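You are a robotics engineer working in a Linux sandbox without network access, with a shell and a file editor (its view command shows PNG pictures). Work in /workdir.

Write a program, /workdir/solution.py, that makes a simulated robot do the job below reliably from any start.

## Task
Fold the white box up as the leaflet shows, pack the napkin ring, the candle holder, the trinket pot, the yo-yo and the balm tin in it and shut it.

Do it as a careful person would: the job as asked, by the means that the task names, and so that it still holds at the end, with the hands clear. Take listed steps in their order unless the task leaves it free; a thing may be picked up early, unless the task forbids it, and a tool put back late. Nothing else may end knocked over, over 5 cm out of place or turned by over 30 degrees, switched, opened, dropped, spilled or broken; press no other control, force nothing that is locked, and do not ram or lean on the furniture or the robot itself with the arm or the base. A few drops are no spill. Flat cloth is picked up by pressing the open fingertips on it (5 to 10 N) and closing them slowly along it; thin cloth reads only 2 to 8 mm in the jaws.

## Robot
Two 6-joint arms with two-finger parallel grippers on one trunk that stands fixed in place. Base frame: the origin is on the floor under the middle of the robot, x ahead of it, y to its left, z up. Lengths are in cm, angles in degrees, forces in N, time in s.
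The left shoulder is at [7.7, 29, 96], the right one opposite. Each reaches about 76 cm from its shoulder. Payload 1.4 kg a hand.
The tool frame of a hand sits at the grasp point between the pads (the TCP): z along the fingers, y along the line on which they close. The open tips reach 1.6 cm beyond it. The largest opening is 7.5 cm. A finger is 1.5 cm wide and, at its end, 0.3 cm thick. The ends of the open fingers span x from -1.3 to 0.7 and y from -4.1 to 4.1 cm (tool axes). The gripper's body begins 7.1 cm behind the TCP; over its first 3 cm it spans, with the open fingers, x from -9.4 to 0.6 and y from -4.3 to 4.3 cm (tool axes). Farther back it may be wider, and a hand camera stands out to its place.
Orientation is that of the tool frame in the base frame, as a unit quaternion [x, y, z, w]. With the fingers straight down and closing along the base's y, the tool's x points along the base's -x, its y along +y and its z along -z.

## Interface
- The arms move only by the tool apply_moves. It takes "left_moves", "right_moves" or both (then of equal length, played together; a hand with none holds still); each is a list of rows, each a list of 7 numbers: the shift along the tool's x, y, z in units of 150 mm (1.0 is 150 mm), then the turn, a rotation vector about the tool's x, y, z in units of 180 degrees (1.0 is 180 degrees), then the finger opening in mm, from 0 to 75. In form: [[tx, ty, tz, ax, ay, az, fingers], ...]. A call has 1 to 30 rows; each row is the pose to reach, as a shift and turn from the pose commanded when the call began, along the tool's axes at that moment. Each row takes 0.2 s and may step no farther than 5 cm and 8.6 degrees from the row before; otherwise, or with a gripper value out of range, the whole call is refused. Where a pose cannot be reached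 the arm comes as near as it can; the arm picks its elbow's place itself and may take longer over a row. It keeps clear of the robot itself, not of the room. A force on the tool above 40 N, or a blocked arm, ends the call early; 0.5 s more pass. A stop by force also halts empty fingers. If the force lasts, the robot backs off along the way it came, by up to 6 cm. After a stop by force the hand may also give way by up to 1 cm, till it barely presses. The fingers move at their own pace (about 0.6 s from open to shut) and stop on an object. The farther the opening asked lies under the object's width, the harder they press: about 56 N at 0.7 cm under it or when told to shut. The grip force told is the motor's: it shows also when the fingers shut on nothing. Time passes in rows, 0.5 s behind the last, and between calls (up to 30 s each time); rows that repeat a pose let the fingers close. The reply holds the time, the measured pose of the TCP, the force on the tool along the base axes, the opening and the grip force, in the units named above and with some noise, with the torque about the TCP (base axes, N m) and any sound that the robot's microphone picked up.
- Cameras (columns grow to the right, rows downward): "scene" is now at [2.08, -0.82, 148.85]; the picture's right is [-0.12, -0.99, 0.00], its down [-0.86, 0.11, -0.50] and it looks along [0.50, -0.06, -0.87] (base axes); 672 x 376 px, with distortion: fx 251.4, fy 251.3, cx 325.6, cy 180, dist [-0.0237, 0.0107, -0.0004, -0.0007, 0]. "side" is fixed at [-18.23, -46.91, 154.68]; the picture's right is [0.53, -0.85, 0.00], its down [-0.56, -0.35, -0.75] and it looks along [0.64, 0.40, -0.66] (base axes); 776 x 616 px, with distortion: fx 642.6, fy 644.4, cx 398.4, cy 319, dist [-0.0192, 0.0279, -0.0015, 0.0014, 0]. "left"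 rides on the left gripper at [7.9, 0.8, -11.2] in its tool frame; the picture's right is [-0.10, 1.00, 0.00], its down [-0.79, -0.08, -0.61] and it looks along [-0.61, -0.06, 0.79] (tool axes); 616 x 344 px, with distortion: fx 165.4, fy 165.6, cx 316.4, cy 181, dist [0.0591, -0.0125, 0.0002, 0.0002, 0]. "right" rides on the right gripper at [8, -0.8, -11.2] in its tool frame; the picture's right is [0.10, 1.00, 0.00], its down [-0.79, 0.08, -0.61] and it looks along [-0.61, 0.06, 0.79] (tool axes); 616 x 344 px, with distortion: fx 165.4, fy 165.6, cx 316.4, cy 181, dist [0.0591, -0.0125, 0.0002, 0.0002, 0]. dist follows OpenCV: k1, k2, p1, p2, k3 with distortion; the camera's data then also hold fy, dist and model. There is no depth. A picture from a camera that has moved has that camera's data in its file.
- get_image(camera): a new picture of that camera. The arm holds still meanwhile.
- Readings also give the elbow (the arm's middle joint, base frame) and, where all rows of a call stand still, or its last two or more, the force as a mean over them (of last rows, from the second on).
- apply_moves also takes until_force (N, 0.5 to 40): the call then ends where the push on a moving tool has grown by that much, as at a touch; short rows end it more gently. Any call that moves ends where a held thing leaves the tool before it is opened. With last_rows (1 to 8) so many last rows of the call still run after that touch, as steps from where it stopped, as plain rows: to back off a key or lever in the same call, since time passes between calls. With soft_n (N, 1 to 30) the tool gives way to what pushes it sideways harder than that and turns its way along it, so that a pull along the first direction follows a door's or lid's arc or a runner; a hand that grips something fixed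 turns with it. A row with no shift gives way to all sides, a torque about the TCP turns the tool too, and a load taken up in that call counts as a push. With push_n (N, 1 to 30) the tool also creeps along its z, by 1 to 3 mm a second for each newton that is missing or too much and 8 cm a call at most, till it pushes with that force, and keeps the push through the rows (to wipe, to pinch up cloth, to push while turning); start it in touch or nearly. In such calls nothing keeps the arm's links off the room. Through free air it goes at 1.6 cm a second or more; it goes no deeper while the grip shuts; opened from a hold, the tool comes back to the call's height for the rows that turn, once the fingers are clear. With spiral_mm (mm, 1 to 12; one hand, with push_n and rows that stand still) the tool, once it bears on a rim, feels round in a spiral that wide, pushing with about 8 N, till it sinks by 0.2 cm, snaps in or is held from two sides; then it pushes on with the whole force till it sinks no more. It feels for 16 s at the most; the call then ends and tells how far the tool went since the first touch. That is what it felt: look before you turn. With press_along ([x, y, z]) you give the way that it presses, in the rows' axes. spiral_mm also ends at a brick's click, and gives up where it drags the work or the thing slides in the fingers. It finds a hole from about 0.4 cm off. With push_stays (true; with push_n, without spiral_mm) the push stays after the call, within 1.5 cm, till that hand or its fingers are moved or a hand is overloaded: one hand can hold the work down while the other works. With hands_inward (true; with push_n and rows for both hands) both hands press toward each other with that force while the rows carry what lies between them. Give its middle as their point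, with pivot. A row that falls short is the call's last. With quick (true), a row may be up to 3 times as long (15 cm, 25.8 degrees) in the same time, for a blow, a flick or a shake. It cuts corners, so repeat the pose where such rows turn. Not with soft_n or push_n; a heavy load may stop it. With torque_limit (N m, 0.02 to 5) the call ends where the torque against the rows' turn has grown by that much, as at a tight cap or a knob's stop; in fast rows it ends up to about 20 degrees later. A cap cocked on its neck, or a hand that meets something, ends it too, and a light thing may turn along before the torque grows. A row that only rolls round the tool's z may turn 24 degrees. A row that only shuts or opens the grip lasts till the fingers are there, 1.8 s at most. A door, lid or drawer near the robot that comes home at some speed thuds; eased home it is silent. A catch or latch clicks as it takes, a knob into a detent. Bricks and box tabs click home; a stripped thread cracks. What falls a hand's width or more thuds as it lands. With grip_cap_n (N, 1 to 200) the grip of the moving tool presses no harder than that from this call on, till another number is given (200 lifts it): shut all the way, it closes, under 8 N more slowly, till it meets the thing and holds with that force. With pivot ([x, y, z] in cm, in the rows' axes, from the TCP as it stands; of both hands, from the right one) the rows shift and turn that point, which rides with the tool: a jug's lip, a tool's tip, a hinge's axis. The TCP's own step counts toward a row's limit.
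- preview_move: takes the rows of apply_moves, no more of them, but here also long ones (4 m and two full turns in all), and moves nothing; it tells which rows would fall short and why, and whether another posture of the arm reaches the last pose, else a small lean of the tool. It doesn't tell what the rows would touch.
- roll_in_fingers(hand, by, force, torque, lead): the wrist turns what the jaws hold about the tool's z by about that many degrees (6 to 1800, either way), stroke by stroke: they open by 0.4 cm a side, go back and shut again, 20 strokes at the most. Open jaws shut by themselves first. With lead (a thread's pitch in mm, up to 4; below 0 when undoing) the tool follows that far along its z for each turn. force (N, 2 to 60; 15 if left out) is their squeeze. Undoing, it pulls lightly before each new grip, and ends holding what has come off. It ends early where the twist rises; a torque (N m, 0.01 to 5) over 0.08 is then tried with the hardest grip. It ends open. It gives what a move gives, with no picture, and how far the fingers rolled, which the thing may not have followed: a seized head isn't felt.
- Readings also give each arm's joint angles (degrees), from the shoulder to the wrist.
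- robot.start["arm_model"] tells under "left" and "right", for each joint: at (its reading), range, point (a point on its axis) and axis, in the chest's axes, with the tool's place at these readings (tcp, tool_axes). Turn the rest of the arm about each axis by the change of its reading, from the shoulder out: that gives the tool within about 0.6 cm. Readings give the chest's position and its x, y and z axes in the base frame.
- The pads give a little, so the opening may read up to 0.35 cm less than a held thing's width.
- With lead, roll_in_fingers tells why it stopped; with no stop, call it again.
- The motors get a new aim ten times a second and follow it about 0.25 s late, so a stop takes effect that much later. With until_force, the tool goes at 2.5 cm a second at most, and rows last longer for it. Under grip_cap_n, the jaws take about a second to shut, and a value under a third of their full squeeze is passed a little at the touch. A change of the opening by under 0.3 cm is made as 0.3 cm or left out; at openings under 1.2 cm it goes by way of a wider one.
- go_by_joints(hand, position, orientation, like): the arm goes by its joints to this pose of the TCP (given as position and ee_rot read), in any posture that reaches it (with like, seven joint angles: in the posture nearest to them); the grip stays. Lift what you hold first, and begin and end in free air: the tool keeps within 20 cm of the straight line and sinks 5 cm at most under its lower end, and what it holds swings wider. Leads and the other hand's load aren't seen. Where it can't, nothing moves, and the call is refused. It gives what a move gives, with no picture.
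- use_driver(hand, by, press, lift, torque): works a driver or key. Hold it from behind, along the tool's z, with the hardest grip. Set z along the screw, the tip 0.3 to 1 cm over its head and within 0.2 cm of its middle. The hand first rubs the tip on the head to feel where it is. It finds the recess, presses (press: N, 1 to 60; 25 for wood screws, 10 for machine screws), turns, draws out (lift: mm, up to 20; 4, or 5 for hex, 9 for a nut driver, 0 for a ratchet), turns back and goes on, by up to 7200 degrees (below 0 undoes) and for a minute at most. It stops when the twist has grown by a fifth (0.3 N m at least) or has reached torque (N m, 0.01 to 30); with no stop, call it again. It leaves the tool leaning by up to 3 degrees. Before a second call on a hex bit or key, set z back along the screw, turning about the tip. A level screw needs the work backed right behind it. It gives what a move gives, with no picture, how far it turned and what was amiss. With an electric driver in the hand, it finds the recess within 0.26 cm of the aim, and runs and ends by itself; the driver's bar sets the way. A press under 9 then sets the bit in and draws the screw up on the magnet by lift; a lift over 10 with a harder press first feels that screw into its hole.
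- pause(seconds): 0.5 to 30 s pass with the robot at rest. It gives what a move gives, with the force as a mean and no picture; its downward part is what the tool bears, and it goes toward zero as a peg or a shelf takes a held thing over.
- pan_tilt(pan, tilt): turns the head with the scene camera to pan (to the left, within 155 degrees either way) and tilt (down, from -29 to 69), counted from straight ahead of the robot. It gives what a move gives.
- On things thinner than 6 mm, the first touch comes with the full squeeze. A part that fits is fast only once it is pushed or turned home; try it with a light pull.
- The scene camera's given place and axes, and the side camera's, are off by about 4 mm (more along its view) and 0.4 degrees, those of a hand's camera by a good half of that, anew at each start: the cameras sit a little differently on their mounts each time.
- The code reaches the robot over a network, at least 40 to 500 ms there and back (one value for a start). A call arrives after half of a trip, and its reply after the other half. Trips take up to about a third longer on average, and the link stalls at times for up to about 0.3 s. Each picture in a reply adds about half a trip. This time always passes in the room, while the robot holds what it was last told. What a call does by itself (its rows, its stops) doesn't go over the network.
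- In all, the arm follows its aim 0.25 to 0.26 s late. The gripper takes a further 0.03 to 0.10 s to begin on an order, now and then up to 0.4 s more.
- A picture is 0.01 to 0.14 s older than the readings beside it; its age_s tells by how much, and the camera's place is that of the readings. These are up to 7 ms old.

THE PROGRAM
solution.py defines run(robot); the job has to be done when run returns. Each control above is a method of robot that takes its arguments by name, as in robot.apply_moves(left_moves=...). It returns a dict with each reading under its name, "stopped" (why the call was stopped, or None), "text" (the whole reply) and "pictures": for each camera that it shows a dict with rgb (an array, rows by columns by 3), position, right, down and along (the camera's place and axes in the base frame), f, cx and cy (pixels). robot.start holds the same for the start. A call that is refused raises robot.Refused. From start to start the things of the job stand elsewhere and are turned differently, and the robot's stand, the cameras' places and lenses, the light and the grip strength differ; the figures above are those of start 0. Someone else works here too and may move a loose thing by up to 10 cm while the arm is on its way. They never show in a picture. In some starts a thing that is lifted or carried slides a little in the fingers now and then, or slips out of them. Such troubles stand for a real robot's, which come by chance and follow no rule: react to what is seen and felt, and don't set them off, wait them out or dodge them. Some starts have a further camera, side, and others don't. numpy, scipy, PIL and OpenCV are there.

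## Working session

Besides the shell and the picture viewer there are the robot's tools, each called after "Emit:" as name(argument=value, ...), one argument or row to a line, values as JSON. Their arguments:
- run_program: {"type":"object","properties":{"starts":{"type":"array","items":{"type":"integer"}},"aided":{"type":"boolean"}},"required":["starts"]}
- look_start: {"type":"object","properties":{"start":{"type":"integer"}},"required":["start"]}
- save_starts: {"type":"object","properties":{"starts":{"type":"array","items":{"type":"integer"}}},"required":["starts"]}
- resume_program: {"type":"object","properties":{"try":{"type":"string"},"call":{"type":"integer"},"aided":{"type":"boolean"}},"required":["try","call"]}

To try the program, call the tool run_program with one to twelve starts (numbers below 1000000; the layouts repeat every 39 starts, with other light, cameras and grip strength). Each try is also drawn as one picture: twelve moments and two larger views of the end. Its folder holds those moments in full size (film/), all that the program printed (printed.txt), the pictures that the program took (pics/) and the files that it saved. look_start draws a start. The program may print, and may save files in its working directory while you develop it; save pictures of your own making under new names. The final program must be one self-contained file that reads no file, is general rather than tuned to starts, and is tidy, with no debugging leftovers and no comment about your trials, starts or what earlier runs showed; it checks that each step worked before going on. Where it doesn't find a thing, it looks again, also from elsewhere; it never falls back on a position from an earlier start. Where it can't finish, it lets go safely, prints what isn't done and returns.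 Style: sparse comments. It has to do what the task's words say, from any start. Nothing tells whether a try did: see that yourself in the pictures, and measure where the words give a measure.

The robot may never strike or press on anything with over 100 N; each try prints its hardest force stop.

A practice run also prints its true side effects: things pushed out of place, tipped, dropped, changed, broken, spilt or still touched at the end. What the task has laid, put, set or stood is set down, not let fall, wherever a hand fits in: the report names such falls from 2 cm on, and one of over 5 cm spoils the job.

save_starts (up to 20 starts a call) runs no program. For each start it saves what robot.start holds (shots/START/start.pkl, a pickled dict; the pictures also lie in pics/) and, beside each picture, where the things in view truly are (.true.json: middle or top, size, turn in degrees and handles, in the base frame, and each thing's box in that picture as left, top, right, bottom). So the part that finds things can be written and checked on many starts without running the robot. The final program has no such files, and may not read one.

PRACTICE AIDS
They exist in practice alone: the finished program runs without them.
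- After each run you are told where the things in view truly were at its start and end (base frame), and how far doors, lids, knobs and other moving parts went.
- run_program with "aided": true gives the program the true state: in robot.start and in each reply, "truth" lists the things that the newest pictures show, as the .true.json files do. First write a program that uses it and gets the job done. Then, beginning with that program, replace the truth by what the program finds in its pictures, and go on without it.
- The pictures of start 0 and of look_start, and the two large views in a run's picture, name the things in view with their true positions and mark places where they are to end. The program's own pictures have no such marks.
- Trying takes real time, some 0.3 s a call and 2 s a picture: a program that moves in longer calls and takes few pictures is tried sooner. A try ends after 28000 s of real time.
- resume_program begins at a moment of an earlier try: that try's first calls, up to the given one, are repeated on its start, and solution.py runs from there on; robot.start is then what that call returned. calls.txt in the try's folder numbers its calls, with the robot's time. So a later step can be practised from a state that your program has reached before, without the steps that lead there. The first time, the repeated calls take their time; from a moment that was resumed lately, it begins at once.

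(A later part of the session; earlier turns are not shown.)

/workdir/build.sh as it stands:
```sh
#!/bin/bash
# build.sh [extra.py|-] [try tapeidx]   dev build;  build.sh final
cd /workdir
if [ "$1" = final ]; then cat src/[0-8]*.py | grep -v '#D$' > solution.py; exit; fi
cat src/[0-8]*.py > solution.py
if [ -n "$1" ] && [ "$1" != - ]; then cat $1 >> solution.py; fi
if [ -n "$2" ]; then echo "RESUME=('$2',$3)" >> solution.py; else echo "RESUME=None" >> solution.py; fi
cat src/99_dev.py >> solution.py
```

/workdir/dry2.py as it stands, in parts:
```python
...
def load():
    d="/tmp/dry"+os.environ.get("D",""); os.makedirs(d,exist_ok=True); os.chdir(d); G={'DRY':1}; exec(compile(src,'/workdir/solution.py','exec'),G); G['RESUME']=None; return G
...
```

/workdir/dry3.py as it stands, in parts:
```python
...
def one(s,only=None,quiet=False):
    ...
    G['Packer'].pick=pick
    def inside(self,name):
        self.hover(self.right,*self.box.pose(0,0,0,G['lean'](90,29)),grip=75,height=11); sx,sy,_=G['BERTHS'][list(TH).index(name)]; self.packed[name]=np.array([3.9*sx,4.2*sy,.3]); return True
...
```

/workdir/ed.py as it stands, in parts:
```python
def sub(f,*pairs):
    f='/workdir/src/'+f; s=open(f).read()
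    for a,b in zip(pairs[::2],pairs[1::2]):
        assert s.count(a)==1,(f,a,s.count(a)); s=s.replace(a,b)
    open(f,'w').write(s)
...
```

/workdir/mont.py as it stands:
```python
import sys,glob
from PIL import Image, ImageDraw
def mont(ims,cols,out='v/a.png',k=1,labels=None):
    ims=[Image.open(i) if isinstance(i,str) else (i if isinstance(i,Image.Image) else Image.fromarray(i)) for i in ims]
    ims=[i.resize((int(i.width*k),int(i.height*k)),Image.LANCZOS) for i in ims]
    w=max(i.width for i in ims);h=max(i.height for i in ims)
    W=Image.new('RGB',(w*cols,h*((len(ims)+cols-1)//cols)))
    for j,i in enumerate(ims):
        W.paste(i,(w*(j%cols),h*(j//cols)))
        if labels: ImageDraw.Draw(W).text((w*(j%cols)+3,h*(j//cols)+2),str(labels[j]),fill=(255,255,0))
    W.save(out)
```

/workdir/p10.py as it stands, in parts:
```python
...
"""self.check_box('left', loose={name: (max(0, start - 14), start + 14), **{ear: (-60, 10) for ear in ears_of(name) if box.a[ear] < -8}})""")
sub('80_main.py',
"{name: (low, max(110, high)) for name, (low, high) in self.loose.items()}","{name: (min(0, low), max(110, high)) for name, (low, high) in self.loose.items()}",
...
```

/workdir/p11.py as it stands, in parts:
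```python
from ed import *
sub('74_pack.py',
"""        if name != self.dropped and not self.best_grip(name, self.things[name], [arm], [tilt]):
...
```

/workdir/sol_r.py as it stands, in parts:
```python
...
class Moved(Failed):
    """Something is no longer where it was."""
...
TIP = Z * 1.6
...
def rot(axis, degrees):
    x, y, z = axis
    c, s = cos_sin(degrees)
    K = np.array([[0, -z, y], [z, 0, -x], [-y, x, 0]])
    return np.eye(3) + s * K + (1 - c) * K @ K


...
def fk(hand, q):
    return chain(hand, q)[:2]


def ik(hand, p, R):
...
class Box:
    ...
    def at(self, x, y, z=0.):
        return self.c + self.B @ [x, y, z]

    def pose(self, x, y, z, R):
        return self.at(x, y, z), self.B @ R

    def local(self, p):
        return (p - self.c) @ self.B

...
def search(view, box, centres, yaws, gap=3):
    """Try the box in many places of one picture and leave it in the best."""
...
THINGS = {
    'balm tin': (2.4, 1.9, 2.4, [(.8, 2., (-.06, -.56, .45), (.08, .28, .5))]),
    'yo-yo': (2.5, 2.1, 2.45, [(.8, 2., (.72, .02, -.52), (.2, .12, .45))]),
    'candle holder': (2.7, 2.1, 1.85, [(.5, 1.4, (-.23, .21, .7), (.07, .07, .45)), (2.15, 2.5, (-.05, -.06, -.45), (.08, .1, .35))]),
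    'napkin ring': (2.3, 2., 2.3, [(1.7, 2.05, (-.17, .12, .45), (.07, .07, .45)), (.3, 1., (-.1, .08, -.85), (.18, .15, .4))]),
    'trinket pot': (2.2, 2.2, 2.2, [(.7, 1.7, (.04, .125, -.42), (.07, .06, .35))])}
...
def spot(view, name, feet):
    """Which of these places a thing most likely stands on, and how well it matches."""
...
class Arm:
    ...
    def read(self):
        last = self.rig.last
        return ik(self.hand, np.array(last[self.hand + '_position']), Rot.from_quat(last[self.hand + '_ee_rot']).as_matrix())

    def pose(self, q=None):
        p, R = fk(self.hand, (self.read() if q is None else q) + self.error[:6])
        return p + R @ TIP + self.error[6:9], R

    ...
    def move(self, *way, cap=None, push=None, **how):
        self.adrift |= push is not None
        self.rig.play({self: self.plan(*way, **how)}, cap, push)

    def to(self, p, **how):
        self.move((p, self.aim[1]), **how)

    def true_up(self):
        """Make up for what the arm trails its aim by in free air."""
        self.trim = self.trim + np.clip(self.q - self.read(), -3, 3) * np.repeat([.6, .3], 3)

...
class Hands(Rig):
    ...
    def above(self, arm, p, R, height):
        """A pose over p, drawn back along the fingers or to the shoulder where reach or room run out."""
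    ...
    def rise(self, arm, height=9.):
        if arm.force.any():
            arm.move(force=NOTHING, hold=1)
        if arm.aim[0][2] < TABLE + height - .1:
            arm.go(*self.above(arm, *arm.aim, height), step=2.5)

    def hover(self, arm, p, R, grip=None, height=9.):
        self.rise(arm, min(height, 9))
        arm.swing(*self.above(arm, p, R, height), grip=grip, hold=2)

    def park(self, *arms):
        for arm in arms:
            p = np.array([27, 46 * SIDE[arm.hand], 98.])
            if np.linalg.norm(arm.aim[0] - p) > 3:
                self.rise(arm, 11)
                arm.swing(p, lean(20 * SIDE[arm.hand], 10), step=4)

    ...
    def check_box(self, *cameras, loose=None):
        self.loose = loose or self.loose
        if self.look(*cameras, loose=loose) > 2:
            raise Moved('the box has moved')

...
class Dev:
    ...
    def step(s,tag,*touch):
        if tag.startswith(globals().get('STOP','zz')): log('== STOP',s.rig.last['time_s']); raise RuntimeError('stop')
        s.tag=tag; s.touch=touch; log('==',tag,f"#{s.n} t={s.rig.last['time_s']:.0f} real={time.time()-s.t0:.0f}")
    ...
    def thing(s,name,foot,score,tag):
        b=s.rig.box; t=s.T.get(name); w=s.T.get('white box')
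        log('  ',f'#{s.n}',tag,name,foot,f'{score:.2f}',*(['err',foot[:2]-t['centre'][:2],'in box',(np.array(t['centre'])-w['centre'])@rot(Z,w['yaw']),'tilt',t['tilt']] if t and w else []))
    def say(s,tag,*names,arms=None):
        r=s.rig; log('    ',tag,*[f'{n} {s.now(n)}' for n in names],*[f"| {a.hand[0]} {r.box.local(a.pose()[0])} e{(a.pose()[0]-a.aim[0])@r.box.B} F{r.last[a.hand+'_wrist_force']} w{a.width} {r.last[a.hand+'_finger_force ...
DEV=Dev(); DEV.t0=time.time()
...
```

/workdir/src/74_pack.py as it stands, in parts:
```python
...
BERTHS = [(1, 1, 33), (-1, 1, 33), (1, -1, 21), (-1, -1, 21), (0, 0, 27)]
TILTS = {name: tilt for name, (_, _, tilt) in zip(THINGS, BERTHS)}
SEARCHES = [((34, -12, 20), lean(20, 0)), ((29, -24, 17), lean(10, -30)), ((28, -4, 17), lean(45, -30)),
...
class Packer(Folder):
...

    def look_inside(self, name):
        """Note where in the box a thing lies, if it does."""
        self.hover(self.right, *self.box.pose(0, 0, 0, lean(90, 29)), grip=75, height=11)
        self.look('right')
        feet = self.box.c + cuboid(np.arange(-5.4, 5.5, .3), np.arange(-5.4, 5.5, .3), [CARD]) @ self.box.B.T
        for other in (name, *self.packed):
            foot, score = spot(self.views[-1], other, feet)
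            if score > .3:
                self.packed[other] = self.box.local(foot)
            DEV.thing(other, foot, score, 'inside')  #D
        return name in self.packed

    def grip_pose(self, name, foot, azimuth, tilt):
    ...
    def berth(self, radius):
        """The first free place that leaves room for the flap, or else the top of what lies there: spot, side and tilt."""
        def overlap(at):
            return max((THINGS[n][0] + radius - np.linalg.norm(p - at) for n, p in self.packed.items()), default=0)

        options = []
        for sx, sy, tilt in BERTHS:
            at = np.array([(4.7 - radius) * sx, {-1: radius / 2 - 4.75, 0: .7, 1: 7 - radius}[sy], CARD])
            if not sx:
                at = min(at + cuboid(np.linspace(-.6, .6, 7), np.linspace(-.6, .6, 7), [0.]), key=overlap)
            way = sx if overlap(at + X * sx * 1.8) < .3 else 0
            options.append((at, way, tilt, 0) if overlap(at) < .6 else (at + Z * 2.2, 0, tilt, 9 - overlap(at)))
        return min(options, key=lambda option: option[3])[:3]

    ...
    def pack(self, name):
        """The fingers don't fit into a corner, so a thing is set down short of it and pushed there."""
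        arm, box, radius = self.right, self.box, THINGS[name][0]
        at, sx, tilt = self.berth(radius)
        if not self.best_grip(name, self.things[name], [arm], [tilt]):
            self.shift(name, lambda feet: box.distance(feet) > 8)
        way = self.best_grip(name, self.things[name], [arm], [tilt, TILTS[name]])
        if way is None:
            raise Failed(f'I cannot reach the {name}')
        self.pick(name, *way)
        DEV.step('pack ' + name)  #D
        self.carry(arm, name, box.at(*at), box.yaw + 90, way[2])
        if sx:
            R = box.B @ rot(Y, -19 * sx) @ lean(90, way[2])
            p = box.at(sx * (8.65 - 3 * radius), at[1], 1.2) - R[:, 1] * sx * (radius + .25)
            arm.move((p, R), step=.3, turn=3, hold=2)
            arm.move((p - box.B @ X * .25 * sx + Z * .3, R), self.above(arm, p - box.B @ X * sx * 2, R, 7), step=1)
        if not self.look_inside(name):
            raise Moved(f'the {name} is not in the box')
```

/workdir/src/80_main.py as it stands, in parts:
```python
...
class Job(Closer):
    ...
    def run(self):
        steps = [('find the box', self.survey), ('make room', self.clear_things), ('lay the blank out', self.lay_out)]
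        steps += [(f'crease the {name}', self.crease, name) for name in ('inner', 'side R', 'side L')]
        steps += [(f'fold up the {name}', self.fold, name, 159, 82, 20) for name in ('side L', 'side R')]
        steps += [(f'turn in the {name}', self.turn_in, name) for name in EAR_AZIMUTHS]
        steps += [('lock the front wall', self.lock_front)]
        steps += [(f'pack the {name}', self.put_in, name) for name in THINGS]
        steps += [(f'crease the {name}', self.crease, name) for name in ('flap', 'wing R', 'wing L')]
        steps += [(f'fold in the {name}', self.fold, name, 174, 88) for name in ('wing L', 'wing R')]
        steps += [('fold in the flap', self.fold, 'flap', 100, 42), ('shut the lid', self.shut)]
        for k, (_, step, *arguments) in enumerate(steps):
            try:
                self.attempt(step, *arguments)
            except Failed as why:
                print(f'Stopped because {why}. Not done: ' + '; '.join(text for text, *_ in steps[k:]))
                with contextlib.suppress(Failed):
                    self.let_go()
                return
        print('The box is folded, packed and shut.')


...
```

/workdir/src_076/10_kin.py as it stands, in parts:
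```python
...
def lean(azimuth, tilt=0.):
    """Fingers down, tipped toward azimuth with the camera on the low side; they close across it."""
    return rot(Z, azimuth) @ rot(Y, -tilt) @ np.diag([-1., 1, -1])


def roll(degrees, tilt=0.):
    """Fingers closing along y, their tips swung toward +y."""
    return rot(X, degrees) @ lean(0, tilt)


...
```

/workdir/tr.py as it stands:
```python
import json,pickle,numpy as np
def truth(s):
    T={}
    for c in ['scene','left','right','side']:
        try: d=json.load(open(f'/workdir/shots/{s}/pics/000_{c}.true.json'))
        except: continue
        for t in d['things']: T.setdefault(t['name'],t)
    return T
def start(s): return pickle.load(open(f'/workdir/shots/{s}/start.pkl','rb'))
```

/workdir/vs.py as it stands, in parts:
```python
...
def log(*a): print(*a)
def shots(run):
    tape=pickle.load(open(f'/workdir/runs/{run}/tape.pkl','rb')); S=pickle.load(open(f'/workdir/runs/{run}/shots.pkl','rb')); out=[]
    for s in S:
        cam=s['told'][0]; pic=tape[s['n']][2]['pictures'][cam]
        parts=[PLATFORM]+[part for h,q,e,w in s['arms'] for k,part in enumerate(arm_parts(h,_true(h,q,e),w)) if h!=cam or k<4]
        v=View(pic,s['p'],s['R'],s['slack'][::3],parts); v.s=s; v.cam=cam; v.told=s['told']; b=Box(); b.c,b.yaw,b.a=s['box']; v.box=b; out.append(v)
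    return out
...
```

View /workdir/runs/078_start1107/film.png

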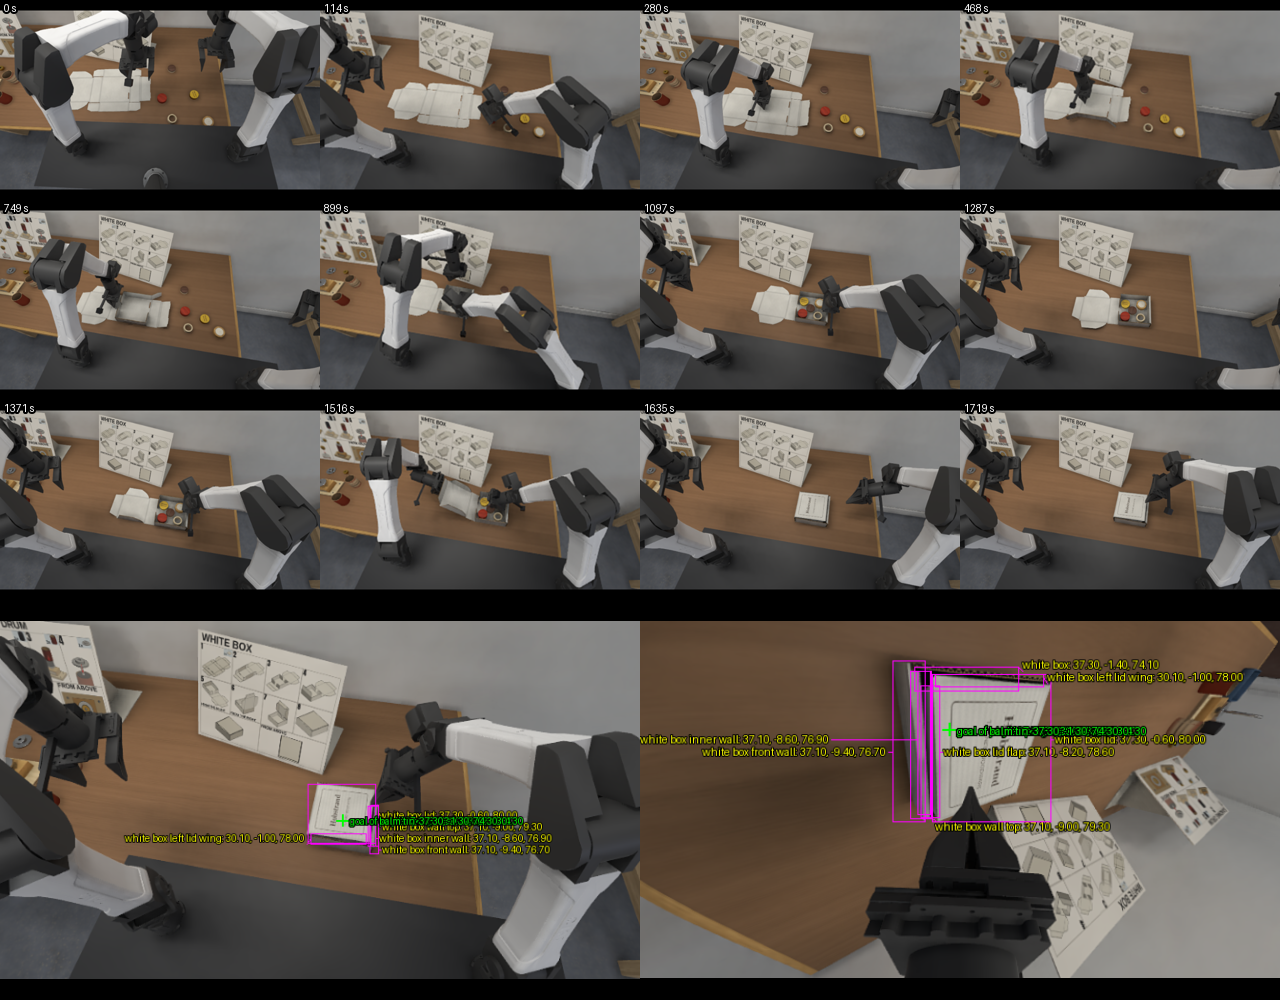

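```bash
cd /workdir; sed -n 362,400p runs/078_start1107/log.txt | grep -E "down|inside|==" | cut -c1-150; python3 - <<'EOF'
import pickle,numpy as np
from vs import *
tape=pickle.load(open('/workdir/runs/078_start1107/tape.pkl','rb'))
last=None;T={}
for i,(n,kw,r) in enumerate(tape):
    for t in r.get('truth') or []: T[t['name']]=t
    names=[t['name'] for t in r.get('truth') or []]
    if i>565 and 'candle holder' in names and 'white box' in names:
        w=T['white box']; p=((np.array(T['candle holder']['centre'])-w['centre'])@rot(Z,w['yaw'])).round(1)
        if last is None or abs(p-last).max()>.25: print(i,p,w['centre'],w['yaw']); last=p
EOF
```

```text
== pick candle holder right 55 21 #559 t=998 real=1068
== pack candle holder #564 t=1008 real=1079
   #568 down candle holder [40.83  4.48 74.3 ] 0.00 err [0.03 0.88] in box [ 2.07 -4.16  1.3 ] tilt 1
   #574 inside candle holder [41.79  3.82 74.3 ] 0.44 err [-0.01 -0.08] in box [ 3.  -3.9  1.2] tilt 0
   #574 inside balm tin [42.45 12.51 74.3 ] 0.92 err [-0.05  0.01] in box [3.7 4.7 1.1] tilt 0
   #574 inside yo-yo [35.25 12.26 74.3 ] 0.89 err [-0.05 -0.04] in box [-3.5  4.5  1.3] tilt 0
== pick napkin ring right 56 21 #574 t=1028 real=1103
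== pack napkin ring #579 t=1039 real=1115
   #583 down napkin ring [36.39  4.16 74.3 ] 0.00 err [-0.01 -0.14] in box [-2.4 -3.5  1.3] tilt 1
   #589 inside napkin ring [34.87  4.65 74.3 ] 0.62 err [-0.33  0.35] in box [-3.6 -3.5  1.2] tilt 0
   #589 inside balm tin [42.4  12.72 74.3 ] 0.90 err [-0.1   0.22] in box [3.7 4.7 1.1] tilt 0
   #589 inside yo-yo [35.2  12.15 74.3 ] 0.89 err [-0.1  -0.15] in box [-3.5  4.5  1.3] tilt 0
   #589 inside candle holder [42.67  4.32 74.3 ] 0.42 err [-0.03  0.32] in box [ 3.9 -3.8  1.2] tilt 0
== pick trinket pot right 27 27 #589 t=1057 real=1140
== pack trinket pot #594 t=1068 real=1148
   #598 down trinket pot [38.79  8.23 74.3 ] 0.00 err [-0.21 -0.37] in box [0.2 0.8 1.5] tilt 0
   #602 inside trinket pot [38.88  8.73 74.3 ] 0.67 err [-0.12  0.13] in box [0.2 0.8 1.3] tilt 0
   #602 inside balm tin [42.51 12.6  74.3 ] 0.92 err [0.01 0.1 ] in box [3.7 4.7 1.1] tilt 0
   #602 inside yo-yo [35.3  12.35 74.3 ] 0.88 err [0.   0.05] in box [-3.5  4.5  1.3] tilt 0
   #602 inside candle holder [42.75  4.2  74.3 ] 0.54 err [0.05 0.2 ] in box [ 3.9 -3.8  1.2] tilt 0
   #602 inside napkin ring [35.25  4.55 74.3 ] 0.57 err [0.05 0.25] in box [-3.6 -3.5  1.2] tilt 0
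566 [ 2.3 -4.   8. ] [38.8, 7.8, 74.1] -1.0
567 [ 2.3 -4.   2.6] [38.8, 7.8, 74.1] -1.0
568 [ 2.1 -4.2  1.3] [38.8, 7.8, 74.1] -1.0
570 [ 3.  -3.9  1.2] [38.8, 7.8, 74.1] 0.0
584 [ 3.6 -3.9  1.2] [38.8, 7.8, 74.1] 0.0
585 [ 3.9 -3.8  1.2] [38.8, 7.8, 74.1] 0.0
757 [ 3.9 -4.1  1.2] [37.6, -1.7, 74.1] 0.0
```

```bash
cd /workdir; cat > t34.py <<'EOF'
# final places of things in the box: after packing and at the end
import pickle,numpy as np,sys,glob,re
from vs import *
N=['balm tin','yo-yo','candle holder','napkin ring','trinket pot']; RAD=[2.4,2.5,2.7,2.3,2.2]
for d in sorted(sum((glob.glob(f'/workdir/runs/{a}_*') for a in sys.argv[1:]),[])):
    try: tape=pickle.load(open(d+'/tape.pkl','rb'))
    except Exception: continue
    L=open(d+'/log.txt').read()
    m=re.findall(r'#(\d+) inside',L); m2=re.search(r'== over #(\d+)',L)
    if not m or not m2: continue
    P={};out=[]
    for i,(n,kw,r) in enumerate(tape):
        T={t['name']:t for t in r.get('truth') or []}
        if 'white box' in T:
            w=T['white box']
            for k in N:
                if k in T: P[k]=((np.array(T[k]['centre'])-w['centre'])@rot(Z,w['yaw']))
        if i in(int(m[-1]),int(m2.group(1))): out.append(' '.join(f"({P[k][0]:4.1f},{P[k][1]:4.1f})" for k in N)+f" ymin {min(P[k][1]-r for k,r in zip(N,RAD)):.1f} xmax {max(abs(P[k][0])+r for k,r in zip(N,RAD)):.1f}")
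    print(d[-13:],out[0],'->',out[-1][-21:],'BLOCK' if 'under the lid' in L else '')
EOF
python3 t34.py 073 074 075 076 078
```

```text
/073_start103 ( 3.6, 5.2) (-3.7, 4.9) ( 3.7,-3.0) (-3.7,-3.3) (-0.7, 1.0) ymin -5.7 xmax 6.4 -> 1) ymin -5.7 xmax 6.5 
/073_start110 ( 3.6, 5.0) (-3.3, 4.8) ( 3.9,-3.5) (-3.8,-3.9) (-0.4, 0.6) ymin -6.2 xmax 6.6 -> 4) ymin -6.3 xmax 6.7 
/073_start111 ( 3.4, 5.1) (-3.4, 5.2) ( 3.6,-3.2) (-3.8,-3.4) (-0.5, 1.2) ymin -5.9 xmax 6.3 -> 0) ymin -5.8 xmax 6.3 
s/073_start80 ( 3.6, 4.3) (-3.5, 4.6) ( 3.9,-3.3) (-3.9,-3.7) (-0.6, 0.7) ymin -6.0 xmax 6.6 -> 8) ymin -6.1 xmax 6.6 
s/073_start93 ( 3.7, 4.3) (-3.7, 4.2) ( 4.0,-3.5) (-3.8,-3.9) (-0.3, 0.3) ymin -6.2 xmax 6.7 -> 1) ymin -6.6 xmax 6.6 
/074_start118 ( 3.6, 4.7) (-3.4, 4.9) ( 3.6,-3.2) (-3.8,-3.3) (-0.6, 1.0) ymin -5.9 xmax 6.3 -> 3) ymin -5.9 xmax 6.4 
/074_start124 ( 3.5, 4.6) (-3.7, 4.9) ( 3.7,-3.5) (-3.7,-3.4) (-0.3, 1.6) ymin -6.2 xmax 6.4 -> 7) ymin -6.2 xmax 6.5 
/074_start126 ( 3.9, 4.8) (-3.5, 4.6) ( 4.2,-3.3) (-3.8,-3.6) (-0.6, 0.5) ymin -6.0 xmax 6.9 -> 1) ymin -6.2 xmax 7.0 
/074_start127 ( 3.8, 4.8) (-3.1, 4.8) ( 3.8,-3.1) (-3.8,-3.3) ( 0.4, 1.2) ymin -5.8 xmax 6.5 -> 5) ymin -5.9 xmax 6.6 
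/074_start130 ( 4.0, 4.7) (-3.4, 4.6) ( 3.9,-3.2) (-3.5,-3.4) (-0.1, 0.8) ymin -5.9 xmax 6.6 -> 8) ymin -5.9 xmax 6.7 
/074_start132 ( 3.5, 4.4) (-3.6, 4.1) ( 3.7,-3.7) (-3.8,-3.6) (-0.2, 0.4) ymin -6.4 xmax 6.4 -> 5) ymin -6.4 xmax 6.5 
/074_start135 ( 3.4, 4.7) (-3.5, 4.7) ( 3.6,-3.3) (-3.9,-3.4) (-0.2, 1.0) ymin -6.0 xmax 6.3 -> 3) ymin -6.0 xmax 6.3 
/074_start138 ( 3.4, 4.8) (-3.5, 4.5) ( 3.9,-3.4) (-3.7,-3.6) (-0.5, 0.8) ymin -6.1 xmax 6.6 -> 7) ymin -6.0 xmax 6.6 
/074_start142 ( 3.5, 5.1) (-3.5, 4.8) ( 3.5,-3.5) (-3.9,-3.3) (-0.1, 1.2) ymin -6.2 xmax 6.2 -> 5) ymin -6.2 xmax 6.4 
/074_start149 ( 3.5, 4.6) (-3.5, 4.7) ( 3.6,-3.2) (-3.8,-3.5) (-0.4, 0.9) ymin -5.9 xmax 6.3 -> 6) ymin -6.0 xmax 6.4 
/074_start153 ( 3.6, 4.7) (-3.6, 4.6) ( 3.8,-3.6) (-3.6,-3.6) (-0.1, 0.8) ymin -6.3 xmax 6.5 -> 1) ymin -6.3 xmax 6.6 
/075_start157 ( 3.7, 5.0) (-3.2, 5.1) ( 3.9,-3.0) (-3.8,-3.4) (-0.4, 1.2) ymin -5.7 xmax 6.6 -> 3) ymin -5.8 xmax 6.7 
/075_start158 ( 3.6, 4.6) (-3.4, 4.7) ( 4.0,-3.2) (-3.7,-3.7) (-0.5, 0.6) ymin -6.0 xmax 6.7 -> 8) ymin -6.0 xmax 6.7 
/075_start160 ( 3.6, 4.7) (-3.7, 4.1) ( 3.6,-3.2) (-3.7,-3.9) ( 0.4, 1.4) ymin -6.2 xmax 6.3 -> 7) ymin -6.2 xmax 6.4 
/075_start163 ( 3.6, 4.6) (-3.5, 4.5) ( 3.8,-3.3) (-3.6,-3.5) (-0.2, 1.1) ymin -6.0 xmax 6.5 -> 2) ymin -5.9 xmax 6.6 
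/075_start168 ( 3.5, 5.2) (-3.4, 4.6) ( 3.7,-3.1) (-3.7,-3.2) ( 0.7, 1.6) ymin -5.8 xmax 6.4 -> 6) ymin -5.9 xmax 6.3 
/075_start171 ( 3.6, 4.4) (-3.4, 4.2) ( 3.8,-3.6) (-3.8,-3.8) ( 0.1, 0.4) ymin -6.3 xmax 6.5 -> 4) ymin -6.3 xmax 6.4 
/075_start174 ( 3.5, 4.8) (-3.4, 4.8) ( 3.8,-3.3) (-3.8,-3.6) (-0.3, 0.6) ymin -6.0 xmax 6.5 -> 7) ymin -6.1 xmax 6.3 
/075_start180 ( 3.5, 4.7) (-3.4, 4.9) ( 3.7,-3.6) (-3.8,-3.5) ( 0.0, 0.9) ymin -6.3 xmax 6.4 -> 1) ymin -6.4 xmax 6.4 
/075_start181 ( 3.5, 4.9) (-3.6, 4.5) ( 3.8,-3.4) (-3.5,-2.9) ( 0.5, 1.1) ymin -6.1 xmax 6.5 -> 2) ymin -6.3 xmax 6.5 
/075_start186 ( 3.5, 4.6) (-3.4, 4.9) ( 4.0,-3.3) (-3.6,-3.9) (-0.6, 1.1) ymin -6.2 xmax 6.7 -> 0) ymin -6.4 xmax 6.5 BLOCK
/075_start188 ( 3.7, 4.5) (-3.2, 4.9) ( 3.8,-3.4) (-3.6,-3.7) ( 0.1, 0.8) ymin -6.1 xmax 6.5 -> 7) ymin -6.2 xmax 6.5 
/075_start190 ( 3.4, 4.7) (-4.3, 4.1) ( 3.6,-2.7) (-4.1,-3.4) (-0.1, 1.4) ymin -5.7 xmax 6.8 -> 5) ymin -6.0 xmax 6.8 
076_start1005 ( 3.4, 4.7) (-3.4, 5.0) ( 3.8,-3.0) (-3.5,-3.7) (-0.5, 0.9) ymin -6.0 xmax 6.5 -> 0) ymin -6.1 xmax 6.5 
076_start1009 ( 3.8, 5.0) (-4.7, 2.3) ( 3.4,-3.4) (-4.2,-3.7) ( 0.7, 1.6) ymin -6.1 xmax 7.2 -> 9) ymin -6.1 xmax 7.2 
076_start1029 ( 3.5, 4.5) (-3.8, 4.1) ( 3.5,-3.6) (-3.9,-3.7) ( 0.1, 1.0) ymin -6.3 xmax 6.3 -> 1) ymin -6.2 xmax 6.4 
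076_start1032 ( 3.6, 4.9) (-3.4, 4.9) ( 3.7,-3.3) (-3.7,-3.5) (-0.4, 0.8) ymin -6.0 xmax 6.4 -> 0) ymin -6.1 xmax 6.4 
076_start1071 ( 3.4, 4.9) (-3.7, 4.5) ( 3.7,-3.4) (-3.8,-3.7) ( 0.4, 1.5) ymin -6.1 xmax 6.4 -> 8) ymin -6.1 xmax 6.5 
076_start1083 ( 3.5, 4.4) (-3.4, 5.0) ( 4.0,-3.3) (-3.8,-3.8) (-0.6, 0.8) ymin -6.1 xmax 6.7 -> 0) ymin -6.2 xmax 6.8 
076_start1110 ( 5.2, 0.5) ( 4.0, 5.2) (-3.5, 3.4) ( 4.1,-4.0) (-3.9,-3.2) ymin -6.3 xmax 7.6 -> 1) ymin -6.6 xmax 7.6 BLOCK
078_start1048 ( 3.5, 4.3) (-4.3, 4.2) ( 3.6,-3.3) (-4.1,-3.7) (-0.2, 0.9) ymin -6.0 xmax 6.8 -> 2) ymin -6.0 xmax 6.6 
078_start1068 ( 3.7, 4.4) (-3.4, 4.4) ( 3.7,-3.7) (-3.8,-3.6) ( 0.1, 0.8) ymin -6.4 xmax 6.4 -> 9) ymin -6.3 xmax 6.4 
078_start1087 ( 3.7, 4.6) (-4.4, 2.2) ( 3.7,-3.6) (-3.9,-3.5) ( 0.8, 1.1) ymin -6.3 xmax 6.9 -> 3) ymin -6.2 xmax 6.8 
078_start1107 ( 3.7, 4.7) (-3.5, 4.5) ( 3.9,-3.8) (-3.6,-3.5) ( 0.2, 0.8) ymin -6.5 xmax 6.6 -> 8) ymin -6.7 xmax 6.6 BLOCK
078_start1122 ( 3.5, 4.5) (-3.2, 5.1) ( 3.7,-3.1) (-3.6,-3.5) (-0.4, 1.2) ymin -5.8 xmax 6.4 -> 4) ymin -5.8 xmax 6.5 
078_start1149 ( 3.5, 4.9) (-3.5, 4.8) ( 3.8,-3.1) (-3.7,-3.8) (-0.6, 0.9) ymin -6.1 xmax 6.5 -> 2) ymin -6.1 xmax 6.4 
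078_start1161 ( 3.6, 4.8) (-3.3, 5.2) ( 4.2,-2.9) (-3.5,-3.7) (-0.6, 1.0) ymin -6.0 xmax 6.9 -> 2) ymin -6.0 xmax 6.9 
078_start1188 ( 3.6, 4.6) (-3.5, 4.9) ( 3.8,-3.2) (-3.7,-3.2) ( 0.1, 1.1) ymin -5.9 xmax 6.5 -> 4) ymin -5.8 xmax 6.6 
```

```bash
cd /workdir; grep -A14 "== pack yo-yo" runs/078_start1087/log.txt | cut -c1-170; grep -B2 -A8 "under the lid" runs/075_start186/log.txt | cut -c1-170; cat > t35.py <<'EOF'
import pickle,numpy as np,sys,re
from vs import *
run,name=sys.argv[1:3]; d='/workdir/runs/'+run
tape=pickle.load(open(d+'/tape.pkl','rb')); S=pickle.load(open(d+'/shots.pkl','rb')); L=open(d+'/log.txt').read()
a=int(re.findall(r'== pack '+name+r' #(\d+)',L)[-1]); s=[x for x in S if x['n']<=a][-1]; E={h:e for h,q,e,w in s['arms']}; box=Box(); box.c,box.yaw,box.a=s['box']
for i in range(a,a+11):
    n,kw,r=tape[i]; T={t['name']:t for t in r.get('truth') or []}
    if n!='apply_moves': continue
    h='right'; q=ik(h,np.array(r[h+'_position']),Rot.from_quat(r[h+'_ee_rot']).as_matrix()); p,R=fk(h,q+E[h][:6])
    w=T.get('white box'); t=T.get(name)
    print(i,len(kw.get('right_moves',[])),box.local(p+R@TIP+E[h][6:9]).round(2),'w',r['right_width'],'q',q.round(0),box.local(np.array(t['centre'])).round(1) if t else None,t and t['tilt'],w and box.local(np.array(w['centre'])).round(1))
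EOF
python3 t35.py 078_start1087 yo-yo;  python3 t35.py 078_start1107 "candle holder"
```

```text
== pack yo-yo #506 t=802 real=906
     carry | r [ 13.79 -14.78   4.32] e[0.38 0.2  0.02] F[6.4, 2.4, -3.2] w4.92 15.8 
     carry | r [-2.42  4.3   7.83] e[-0.22 -0.2   0.13] F[-5.8, -5.4, -0.3] w4.92 15.6 
     carry | r [-2.44  4.53  2.41] e[-0.24  0.03 -0.09] F[-1.5, -0.4, 1.3] w4.92 15.2 
   #510 down yo-yo [37.61 13.03 74.3 ] 0.00 err [-0.09  0.33] in box [-2.2  4.4  1.3] tilt 1
  poor look ('right',) 0.08 10 [0.02 0.1  0.32]
  poor look ('scene', 'right') 0.09 30 [0.01 0.04 0.2 ]
  find 0.99 [36.94  4.23 74.  ] 0.1
   #517 look s r 0.98/381 moved 0.08 [36.89  4.27] 0.1 err [-0.01  0.37] 0.1
   #517 inside yo-yo [32.69  6.66 74.3 ] 0.67 err [-0.11  0.56] in box [-4.1  2.2  1.3] tilt 0
   #517 inside balm tin [40.78  9.67 74.3 ] 0.16 err [0.28 1.07] in box [3.6 4.7 1.1] tilt 0
== tow 39.0 8.0 #517 t=821 real=929
   #519 look r 0.96/219 moved 0.56 [36.97  3.78] -0.2 err [ 0.07 -0.12] -0.2
     pinched front 89.6 rim 89.1 inner 91.5 | r [-0.06 -7.53  3.59] e[ 0.13  0.02 -0.01] F[-0.1, 0.0, 2.9] w0.89 37.8 
   #523 look s 0.99/229 moved 0.34 [36.93  4.02] 0.2 err [0.03 0.22] 0.2
     z5.9 back 87.4 lid 85.6 flap 92.0 | r [-0.16 -5.01  6.65] e[-0.16  0.29  0.75] F[-0.1, -3.7, 10.8] w0.0 46.0 
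     pressed back 87.5 lid 85.4 flap 92.1 | l [-0.02  5.34  5.14] e[-0.02 -0.27  0.18] F[0.3, 3.2, 8.1] w5.3 0.7 | r [ 0.25 -5.15 12.  ] e[0.25 0.15 0.  ] F[0.8, -0.7, -2
  FAILED Failed('something is under the lid')
   lid 170.5 88 (87.0) 92 (85.8) 87 (91.6)
   lid 173 88 (87.0) 85 (85.8) 92 (91.6)
== press #861 t=1420 real=1929
     z8.8 back 87.0 lid 85.8 flap 91.6 | r [-0.13 -5.38  8.72] e[-0.13 -0.08 -0.08] F[0.6, -0.2, 2.4] w0.0 46.7 
     z8 back 87.0 lid 85.8 flap 91.6 | r [-0.18 -5.4   7.78] e[-0.18 -0.1  -0.22] F[-2.8, -0.6, 1.0] w0.0 45.7 
     z7.2 back 87.0 lid 85.8 flap 91.6 | r [-0.2  -5.41  7.11] e[-0.2  -0.11 -0.09] F[0.2, -0.7, 1.4] w0.0 46.1 
     z6.5 back 87.0 lid 86.1 flap 91.4 | r [-0.36 -5.26  6.83] e[-0.36  0.04  0.33] F[-0.8, -2.4, 8.4] w0.0 46.2 
     z5.9 back 87.0 lid 86.3 flap 91.3 | r [-0.39 -5.    6.64] e[-0.39  0.3   0.74] F[0.5, -5.3, 15.0] w0.0 45.5 
     pressed back 87.0 lid 85.9 flap 91.6 | l [-13.84  47.53  23.91] e[ 0.13 -0.04 -0.09] F[-0.1, -0.6, -0.5] w7.51 0.1 | r [ 0.09 -5.31 11.89] e[ 0.09 -0.01 -0.11] F[0.7
  FAILED Failed('something is under the lid')
   lid 178.20000000000002 88 (87.0) 92 (85.9) 87 (91.6)
   lid 176.0 88 (87.0) 92 (85.9) 87 (91.6)
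== press #875 t=1448 real=1959
     z8.8 back 87.0 lid 85.9 flap 91.6 | r [-0.04 -5.44  8.73] e[-0.04 -0.14 -0.07] F[-0.9, 0.8, 2.4] w0.0 46.2 
     z8 back 87.0 lid 85.9 flap 91.6 | r [-0.04 -5.45  7.84] e[-0.04 -0.15 -0.16] F[-0.2, 0.5, 2.1] w0.0 46.3 
     z7.2 back 87.0 lid 85.9 flap 91.6 | r [-0.02 -5.42  6.99] e[-0.02 -0.12 -0.21] F[-0.9, -0.7, 2.9] w0.0 46.2 
     z6.5 back 87.0 lid 86.3 flap 91.4 | r [-0.14 -5.3   6.77] e[-0.14 -0.    0.27] F[-1.6, -3.5, 10.2] w0.0 46.4 
     z5.9 back 87.0 lid 86.4 flap 91.3 | r [-0.19 -5.12  6.59] e[-0.19  0.18  0.69] F[0.1, -3.9, 13.6] w0.0 46.0 
     pressed back 87.0 lid 86.0 flap 91.5 | l [-13.26  47.68  23.94] e[ 0.11 -0.04 -0.06] F[-0.9, -0.1, 0.4] w7.51 0.0 | r [ 0.21 -5.38 11.78] e[ 0.21 -0.08 -0.22] F[0.5,
  FAILED Failed('something is under the lid')
   lid 179.3 88 (87.0) 92 (86.0) 87 (91.5)
   lid 181.50000000000003 88 (87.0) 92 (86.0) 87 (91.5)
== press #889 t=1476 real=1983
     z8.8 back 87.0 lid 86.0 flap 91.5 | r [-0.   -5.3   8.76] e[-0.   -0.   -0.04] F[-1.5, -0.4, 2.7] w0.0 46.1 
     z8 back 87.0 lid 86.0 flap 91.5 | r [-0.06 -5.31  7.89] e[-0.06 -0.01 -0.11] F[0.1, -0.2, 3.4] w0.0 45.5 
     z7.2 back 87.0 lid 86.0 flap 91.5 | r [ 0.04 -5.35  7.11] e[ 0.04 -0.05 -0.09] F[-1.1, 0.0, 2.7] w0.0 45.2 
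     z6.5 back 87.0 lid 86.3 flap 91.4 | r [-0.11 -5.24  6.77] e[-0.11  0.06  0.27] F[-1.5, -1.7, 7.2] w0.0 45.4 
     z5.9 back 87.0 lid 86.6 flap 91.2 | r [-0.15 -5.05  6.57] e[-0.15  0.25  0.67] F[-0.2, -3.9, 13.8] w0.0 46.3 
     pressed back 87.0 lid 86.2 flap 91.4 | l [-13.15  47.73  23.95] e[ 0.09 -0.04 -0.05] F[0.3, -0.2, -0.6] w7.51 0.0 | r [ 0.35 -5.24 11.92] e[ 0.35  0.06 -0.08] F[1.5,
  FAILED Failed('something is under the lid')
   lid 187.00000000000003 88 (87.0) 92 (86.2) 87 (91.4)
   lid 187.00000000000003 88 (87.0) 92 (86.2) 87 (91.4)
== press #903 t=1503 real=2008
     z8.8 back 87.0 lid 86.2 flap 91.4 | r [-0.14 -5.42  8.69] e[-0.14 -0.12 -0.11] F[0.0, 0.6, 2.5] w0.0 45.8 
     z8 back 87.0 lid 86.2 flap 91.4 | r [-0.11 -5.37  7.86] e[-0.11 -0.07 -0.14] F[0.2, 0.6, 1.7] w0.0 45.8 
     z7.2 back 87.0 lid 86.2 flap 91.4 | r [-0.13 -5.34  6.95] e[-0.13 -0.04 -0.25] F[-0.6, 0.0, 1.0] w0.0 46.2 
     z6.5 back 87.0 lid 86.5 flap 91.2 | r [-0.25 -5.24  6.69] e[-0.25  0.06  0.19] F[-2.1, -3.0, 9.9] w0.0 46.0 
     z5.9 back 87.0 lid 86.7 flap 91.1 | r [-0.32 -5.06  6.51] e[-0.32  0.24  0.61] F[0.2, -4.8, 15.9] w0.0 46.2 
     pressed back 87.0 lid 86.4 flap 91.3 | l [-13.16  47.68  23.95] e[ 0.07 -0.05 -0.05] F[-0.2, 0.0, -0.6] w7.51 0.1 | r [ 0.2  -5.27 11.8 ] e[ 0.2   0.03 -0.2 ] F[1.2,
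  FAILED Failed('something is under the lid')
   lid 182.60000000000002 88 (87.0) 92 (86.4) 87 (91.3)
   lid 182.60000000000002 88 (87.0) 92 (86.4) 87 (91.3)
== press #917 t=1531 real=2033
     z8.8 back 87.0 lid 86.4 flap 91.3 | r [ 0.03 -5.25  8.72] e[ 0.03  0.05 -0.08] F[-0.5, 0.6, 2.2] w0.0 46.4 
     z8 back 87.0 lid 86.4 flap 91.3 | r [ 0.19 -5.19  7.98] e[ 0.19  0.11 -0.02] F[0.1, -0.3, 2.5] w0.0 46.2 
     z7.2 back 87.0 lid 86.4 flap 91.3 | r [ 0.19 -5.24  7.12] e[ 0.19  0.06 -0.08] F[0.4, 1.1, 2.6] w0.0 46.4 
     z6.5 back 87.0 lid 86.6 flap 91.2 | r [ 0.08 -5.11  6.69] e[0.08 0.19 0.19] F[0.8, 0.0, 4.7] w0.0 46.2 
     z5.9 back 87.0 lid 89.7 flap 89.5 | r [ 0.09 -5.21  5.95] e[0.09 0.09 0.05] F[-1.1, -0.8, 2.8] w0.0 46.2 
506 7 [ 14.34 -15.9    1.06] w 4.92 q [23. 57. 75. 23. 87. -2.] [ 14.1 -15.9   1.1] 0 [ 0.1 -0.2  0.1]
507 5 [ 13.79 -14.78   4.32] w 4.92 q [24. 53. 75. 27. 86. -4.] [ 13.7 -15.1   4.2] 0 [ 0.1 -0.2  0.1]
508 17 [-2.42  4.3   7.83] w 4.92 q [ 46.  54.  64.  46.  67. -39.] [-2.3  4.   7.8] 1 [ 0.1 -0.2  0.1]
509 5 [-2.44  4.53  2.41] w 4.92 q [ 46.  59.  67.  38.  67. -39.] [-2.2  4.1  2.4] 1 [ 0.1 -0.2  0.1]
510 5 [-2.27  4.49  1.4 ] w 4.92 q [ 46.  60.  67.  36.  67. -39.] [-2.1  4.2  1.4] 1 [ 0.1 -0.2  0.1]
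511 4 [-2.37  4.41  1.18] w 5.52 q [ 46.  60.  68.  36.  67. -39.] [-2.1  4.2  1.4] 0 [ 0.1 -0.2  0.1]
512 9 [-3.84  4.2   1.86] w 5.52 q [ 43.  76.  35.  66.  53. -38.] [-2.1  4.2  1.4] 0 [ 0.1 -0.2  0.1]
513 9 [-5.6  -0.45  6.81] w 5.52 q [ 40.  56.  64.  58.  51. -42.] [-7.  -2.4  1.4] 0 [-2.9 -4.6  0.1]
514 1 [-5.33 -0.33  9.28] w 5.52 q [ 40.  54.  62.  62.  52. -42.] [-7.  -2.4  1.4] 0 [-2.9 -4.6  0.1]
515 5 [ 0.12  0.06 11.05] w 7.49 q [ 42.  52.  58.  58.  67. -45.] [-7.  -2.4  1.4] 0 [-2.9 -4.6  0.1]
564 7 [ -9.47 -33.17   1.07] w 5.3 q [ 10.   4. 157.  -4.  76. -46.] [ -9.6 -33.5   1.1] 0 [-0.  -0.1  0.1]
565 15 [ -2.41 -14.53   4.76] w 5.3 q [ 38.  23. 119.  14.  78. -39.] [ -2.4 -15.1   5. ] 0 [-0.  -0.1  0.1]
566 11 [ 1.98 -3.38  7.96] w 5.3 q [ 45.  42.  79.  36.  76. -45.] [ 2.2 -4.1  8.1] 1 [-0.  -0.1  0.1]
567 5 [ 2.09 -3.5   2.53] w 5.3 q [ 45.  47.  84.  27.  76. -45.] [ 2.2 -4.1  2.7] 1 [-0.  -0.1  0.1]
568 5 [ 1.86 -3.57  1.19] w 5.3 q [ 45.  48.  85.  24.  76. -45.] [ 2.  -4.3  1.4] 1 [-0.  -0.1  0.1]
569 4 [ 1.85 -3.56  1.19] w 5.9 q [ 45.  48.  85.  24.  76. -45.] [ 2.  -4.3  1.3] 0 [-0.  -0.1  0.1]
570 9 [ 3.02 -3.55  1.97] w 5.9 q [ 50.  41. 101.   3.  91. -46.] [ 3.  -4.   1.3] 0 [-0.  -0.1  0.1]
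571 6 [ 1.27 -3.43  6.75] w 5.9 q [ 52.  33. 102.  10.  92. -44.] [ 3.  -4.   1.3] 0 [-0.  -0.1  0.1]
572 1 [ 1.56 -3.11  8.96] w 5.9 q [ 52.  31. 100.  13.  92. -44.] [ 3.  -4.   1.3] 0 [-0.  -0.1  0.1]
573 5 [ 0.1  -0.05 11.1 ] w 7.5 q [ 48.  37.  83.  31.  72. -40.] [ 3.  -4.   1.3] 0 [-0.  -0.1  0.1]
```

```bash
cd /workdir; cat > p12.py <<'EOF'
from ed import *
sub('74_pack.py',
'''    def look_inside(self, name):
        """Note where in the box a thing lies, if it does."""''','''    def look_inside(self, *new):
        """Note where in the box the things lie; true if the new ones are among them."""''',
"""        for other in (name, *self.packed):
            foot, score = spot(self.views[-1], other, feet)
            if score > .3:
                self.packed[other] = self.box.local(foot)
            DEV.thing(other, foot, score, 'inside')  #D
        return name in self.packed
""","""        for name in (*new, *self.packed):
            foot, score = spot(self.views[-1], name, feet)
            if score > .3:
                self.packed[name] = self.box.local(foot)
            DEV.thing(name, foot, score, 'inside')  #D
        return all(name in self.packed for name in new)
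""",
"radius / 2 - 4.75","radius / 2 - FRONT_ROW",
"""            arm.move((p - box.B @ X * .25 * sx + Z * .3, R), self.above(arm, p - box.B @ X * sx * 2, R, 7), step=1)
        if not self.look_inside(name):
            raise Moved(f'the {name} is not in the box')
""","""            arm.move((p - box.B @ X * .25 * sx + Z * .3, R), self.above(arm, *box.pose(*at[:2], 3.5, lean(90, way[2])), 7), step=1)
        if not self.look_inside(name):
            raise Moved(f'the {name} is not in the box')

    def push_off(self, x, y, R, narrow, wide):
        \"\"\"Slip a finger down along the inside of a wall, and open the jaws.\"\"\"
        arm, box = self.right, self.box
        DEV.step(f'push off {x:.1f} {y:.1f}', 'front', 'rim', 'inner')  #D
        self.hover(arm, *box.pose(x, y, 3.6, R), grip=35, height=10)
        self.check_box('right')
        arm.move(box.pose(x, y, 6.5, R), step=2, hold=2, cap=200)
        arm.true_up()
        arm.to(box.at(x, y, 3.6), step=1, hold=1)
        arm.move(grip=narrow, hold=5)
        arm.to(box.at(x, y, 1.4), step=.5, hold=2)
        DEV.say('down', 'front', 'rim', 'inner', arms=[arm])  #D
        arm.move(grip=wide, hold=4)
        DEV.say('open', 'front', 'rim', 'inner', arms=[arm])  #D
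        self.rise(arm)

    def clear_walls(self):
        \"\"\"The flap and the wings need a gap between the things and the walls.\"\"\"
        self.park(self.left)
        for _ in range(4):
            self.look_inside()
            lack, name, front = max((lack + THINGS[name][0], name, front) for name, (x, y, _) in self.packed.items()
                                    for lack, front in ((-y - 6.1, True), (abs(x) - 7.1, False)))
            x, y, _ = self.packed[name]
            if lack < 0:
                break
            if front:
                self.push_off(x - 1.6 * np.sign(x), -7.55, roll(0, 25), 12, 29)
            else:
                self.push_off(7.65 * np.sign(x), y - 2.1 * np.sign(y), lean(90, 25), 5, 20)
""",
"TILTS = {name","FRONT_ROW = 4.4\nTILTS = {name")
sub('80_main.py',"('fold in the flap', self.fold, 'flap', 100, 42), ('shut the lid', self.shut)]",
"('fold in the flap', self.fold, 'flap', 100, 42), ('make room for it', self.clear_walls), ('shut the lid', self.shut)]")
EOF
python3 p12.py; sed -i "s/def inside(self,name):/def inside(self,name=None):\n        if name is None: return self.hover(self.right,*self.box.pose(0,0,0,G['lean'](90,29)),grip=75,height=11)/" dry3.py; ./build.sh; D=a ERR=own timeout 550 python3 dry3.py 34 15 2>&1 | tail; grep -n "def lean" -A8 src/10_kin.py; grep -n "def roll" -A6 src/10_kin.py
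```

```text
34 y 17.5 tows 3 dry ok, t= 1092 shifts 4 drags 1
15 y 18.0 tows 6 dry ok, t= 1348 shifts 3 drags 9
33:def lean(azimuth, tilt=0.):
34-    """Fingers down, tipped toward azimuth with the camera on the low side; they close across it."""
35-    return rot(Z, azimuth) @ rot(Y, -tilt) @ np.diag([-1., 1, -1])
36-
37-
38-def roll(degrees, tilt=0.):
39-    """Fingers closing along y, their tips swung toward +y."""
40-    return rot(X, degrees) @ lean(0, tilt)
41-
38:def roll(degrees, tilt=0.):
39-    """Fingers closing along y, their tips swung toward +y."""
40-    return rot(X, degrees) @ lean(0, tilt)
41-
42-
43-def chain(hand, q):
44-    """The TCP's pose, and each joint's place and axis."""
```

```bash
cd /workdir; grep -n "^==" runs/078_start1087/log.txt | sed -n '/seat/,+4p'; cat > x.py <<'EOF'
FRONT_ROW=5.3
EOF
N=$(grep "^==" runs/078_start1087/log.txt | sed -n '/seat/,+1p' | tail -1 | sed 's/.*#\([0-9]*\).*/\1/'); echo $N; ./build.sh x.py 078_start1087 $N; sed -i 's/(abs(x) - 7.1, False)/(abs(x) - 6.55, False)/; s/for _ in range(4):\n            self.look_inside/XX/' solution.py; grep -n "6.55" solution.py
```

```text
322:== seat #453 t=714 real=799
334:== tow 39.0 8.0 #473 t=747 real=845
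340:== pick balm tin right 30 33 #486 t=766 real=869
343:== pack balm tin #491 t=775 real=877
350:== pick yo-yo right 26 33 #501 t=792 real=896
473
1578:                                    for lack, front in ((-y - 6.1, True), (abs(x) - 6.55, False)))
```

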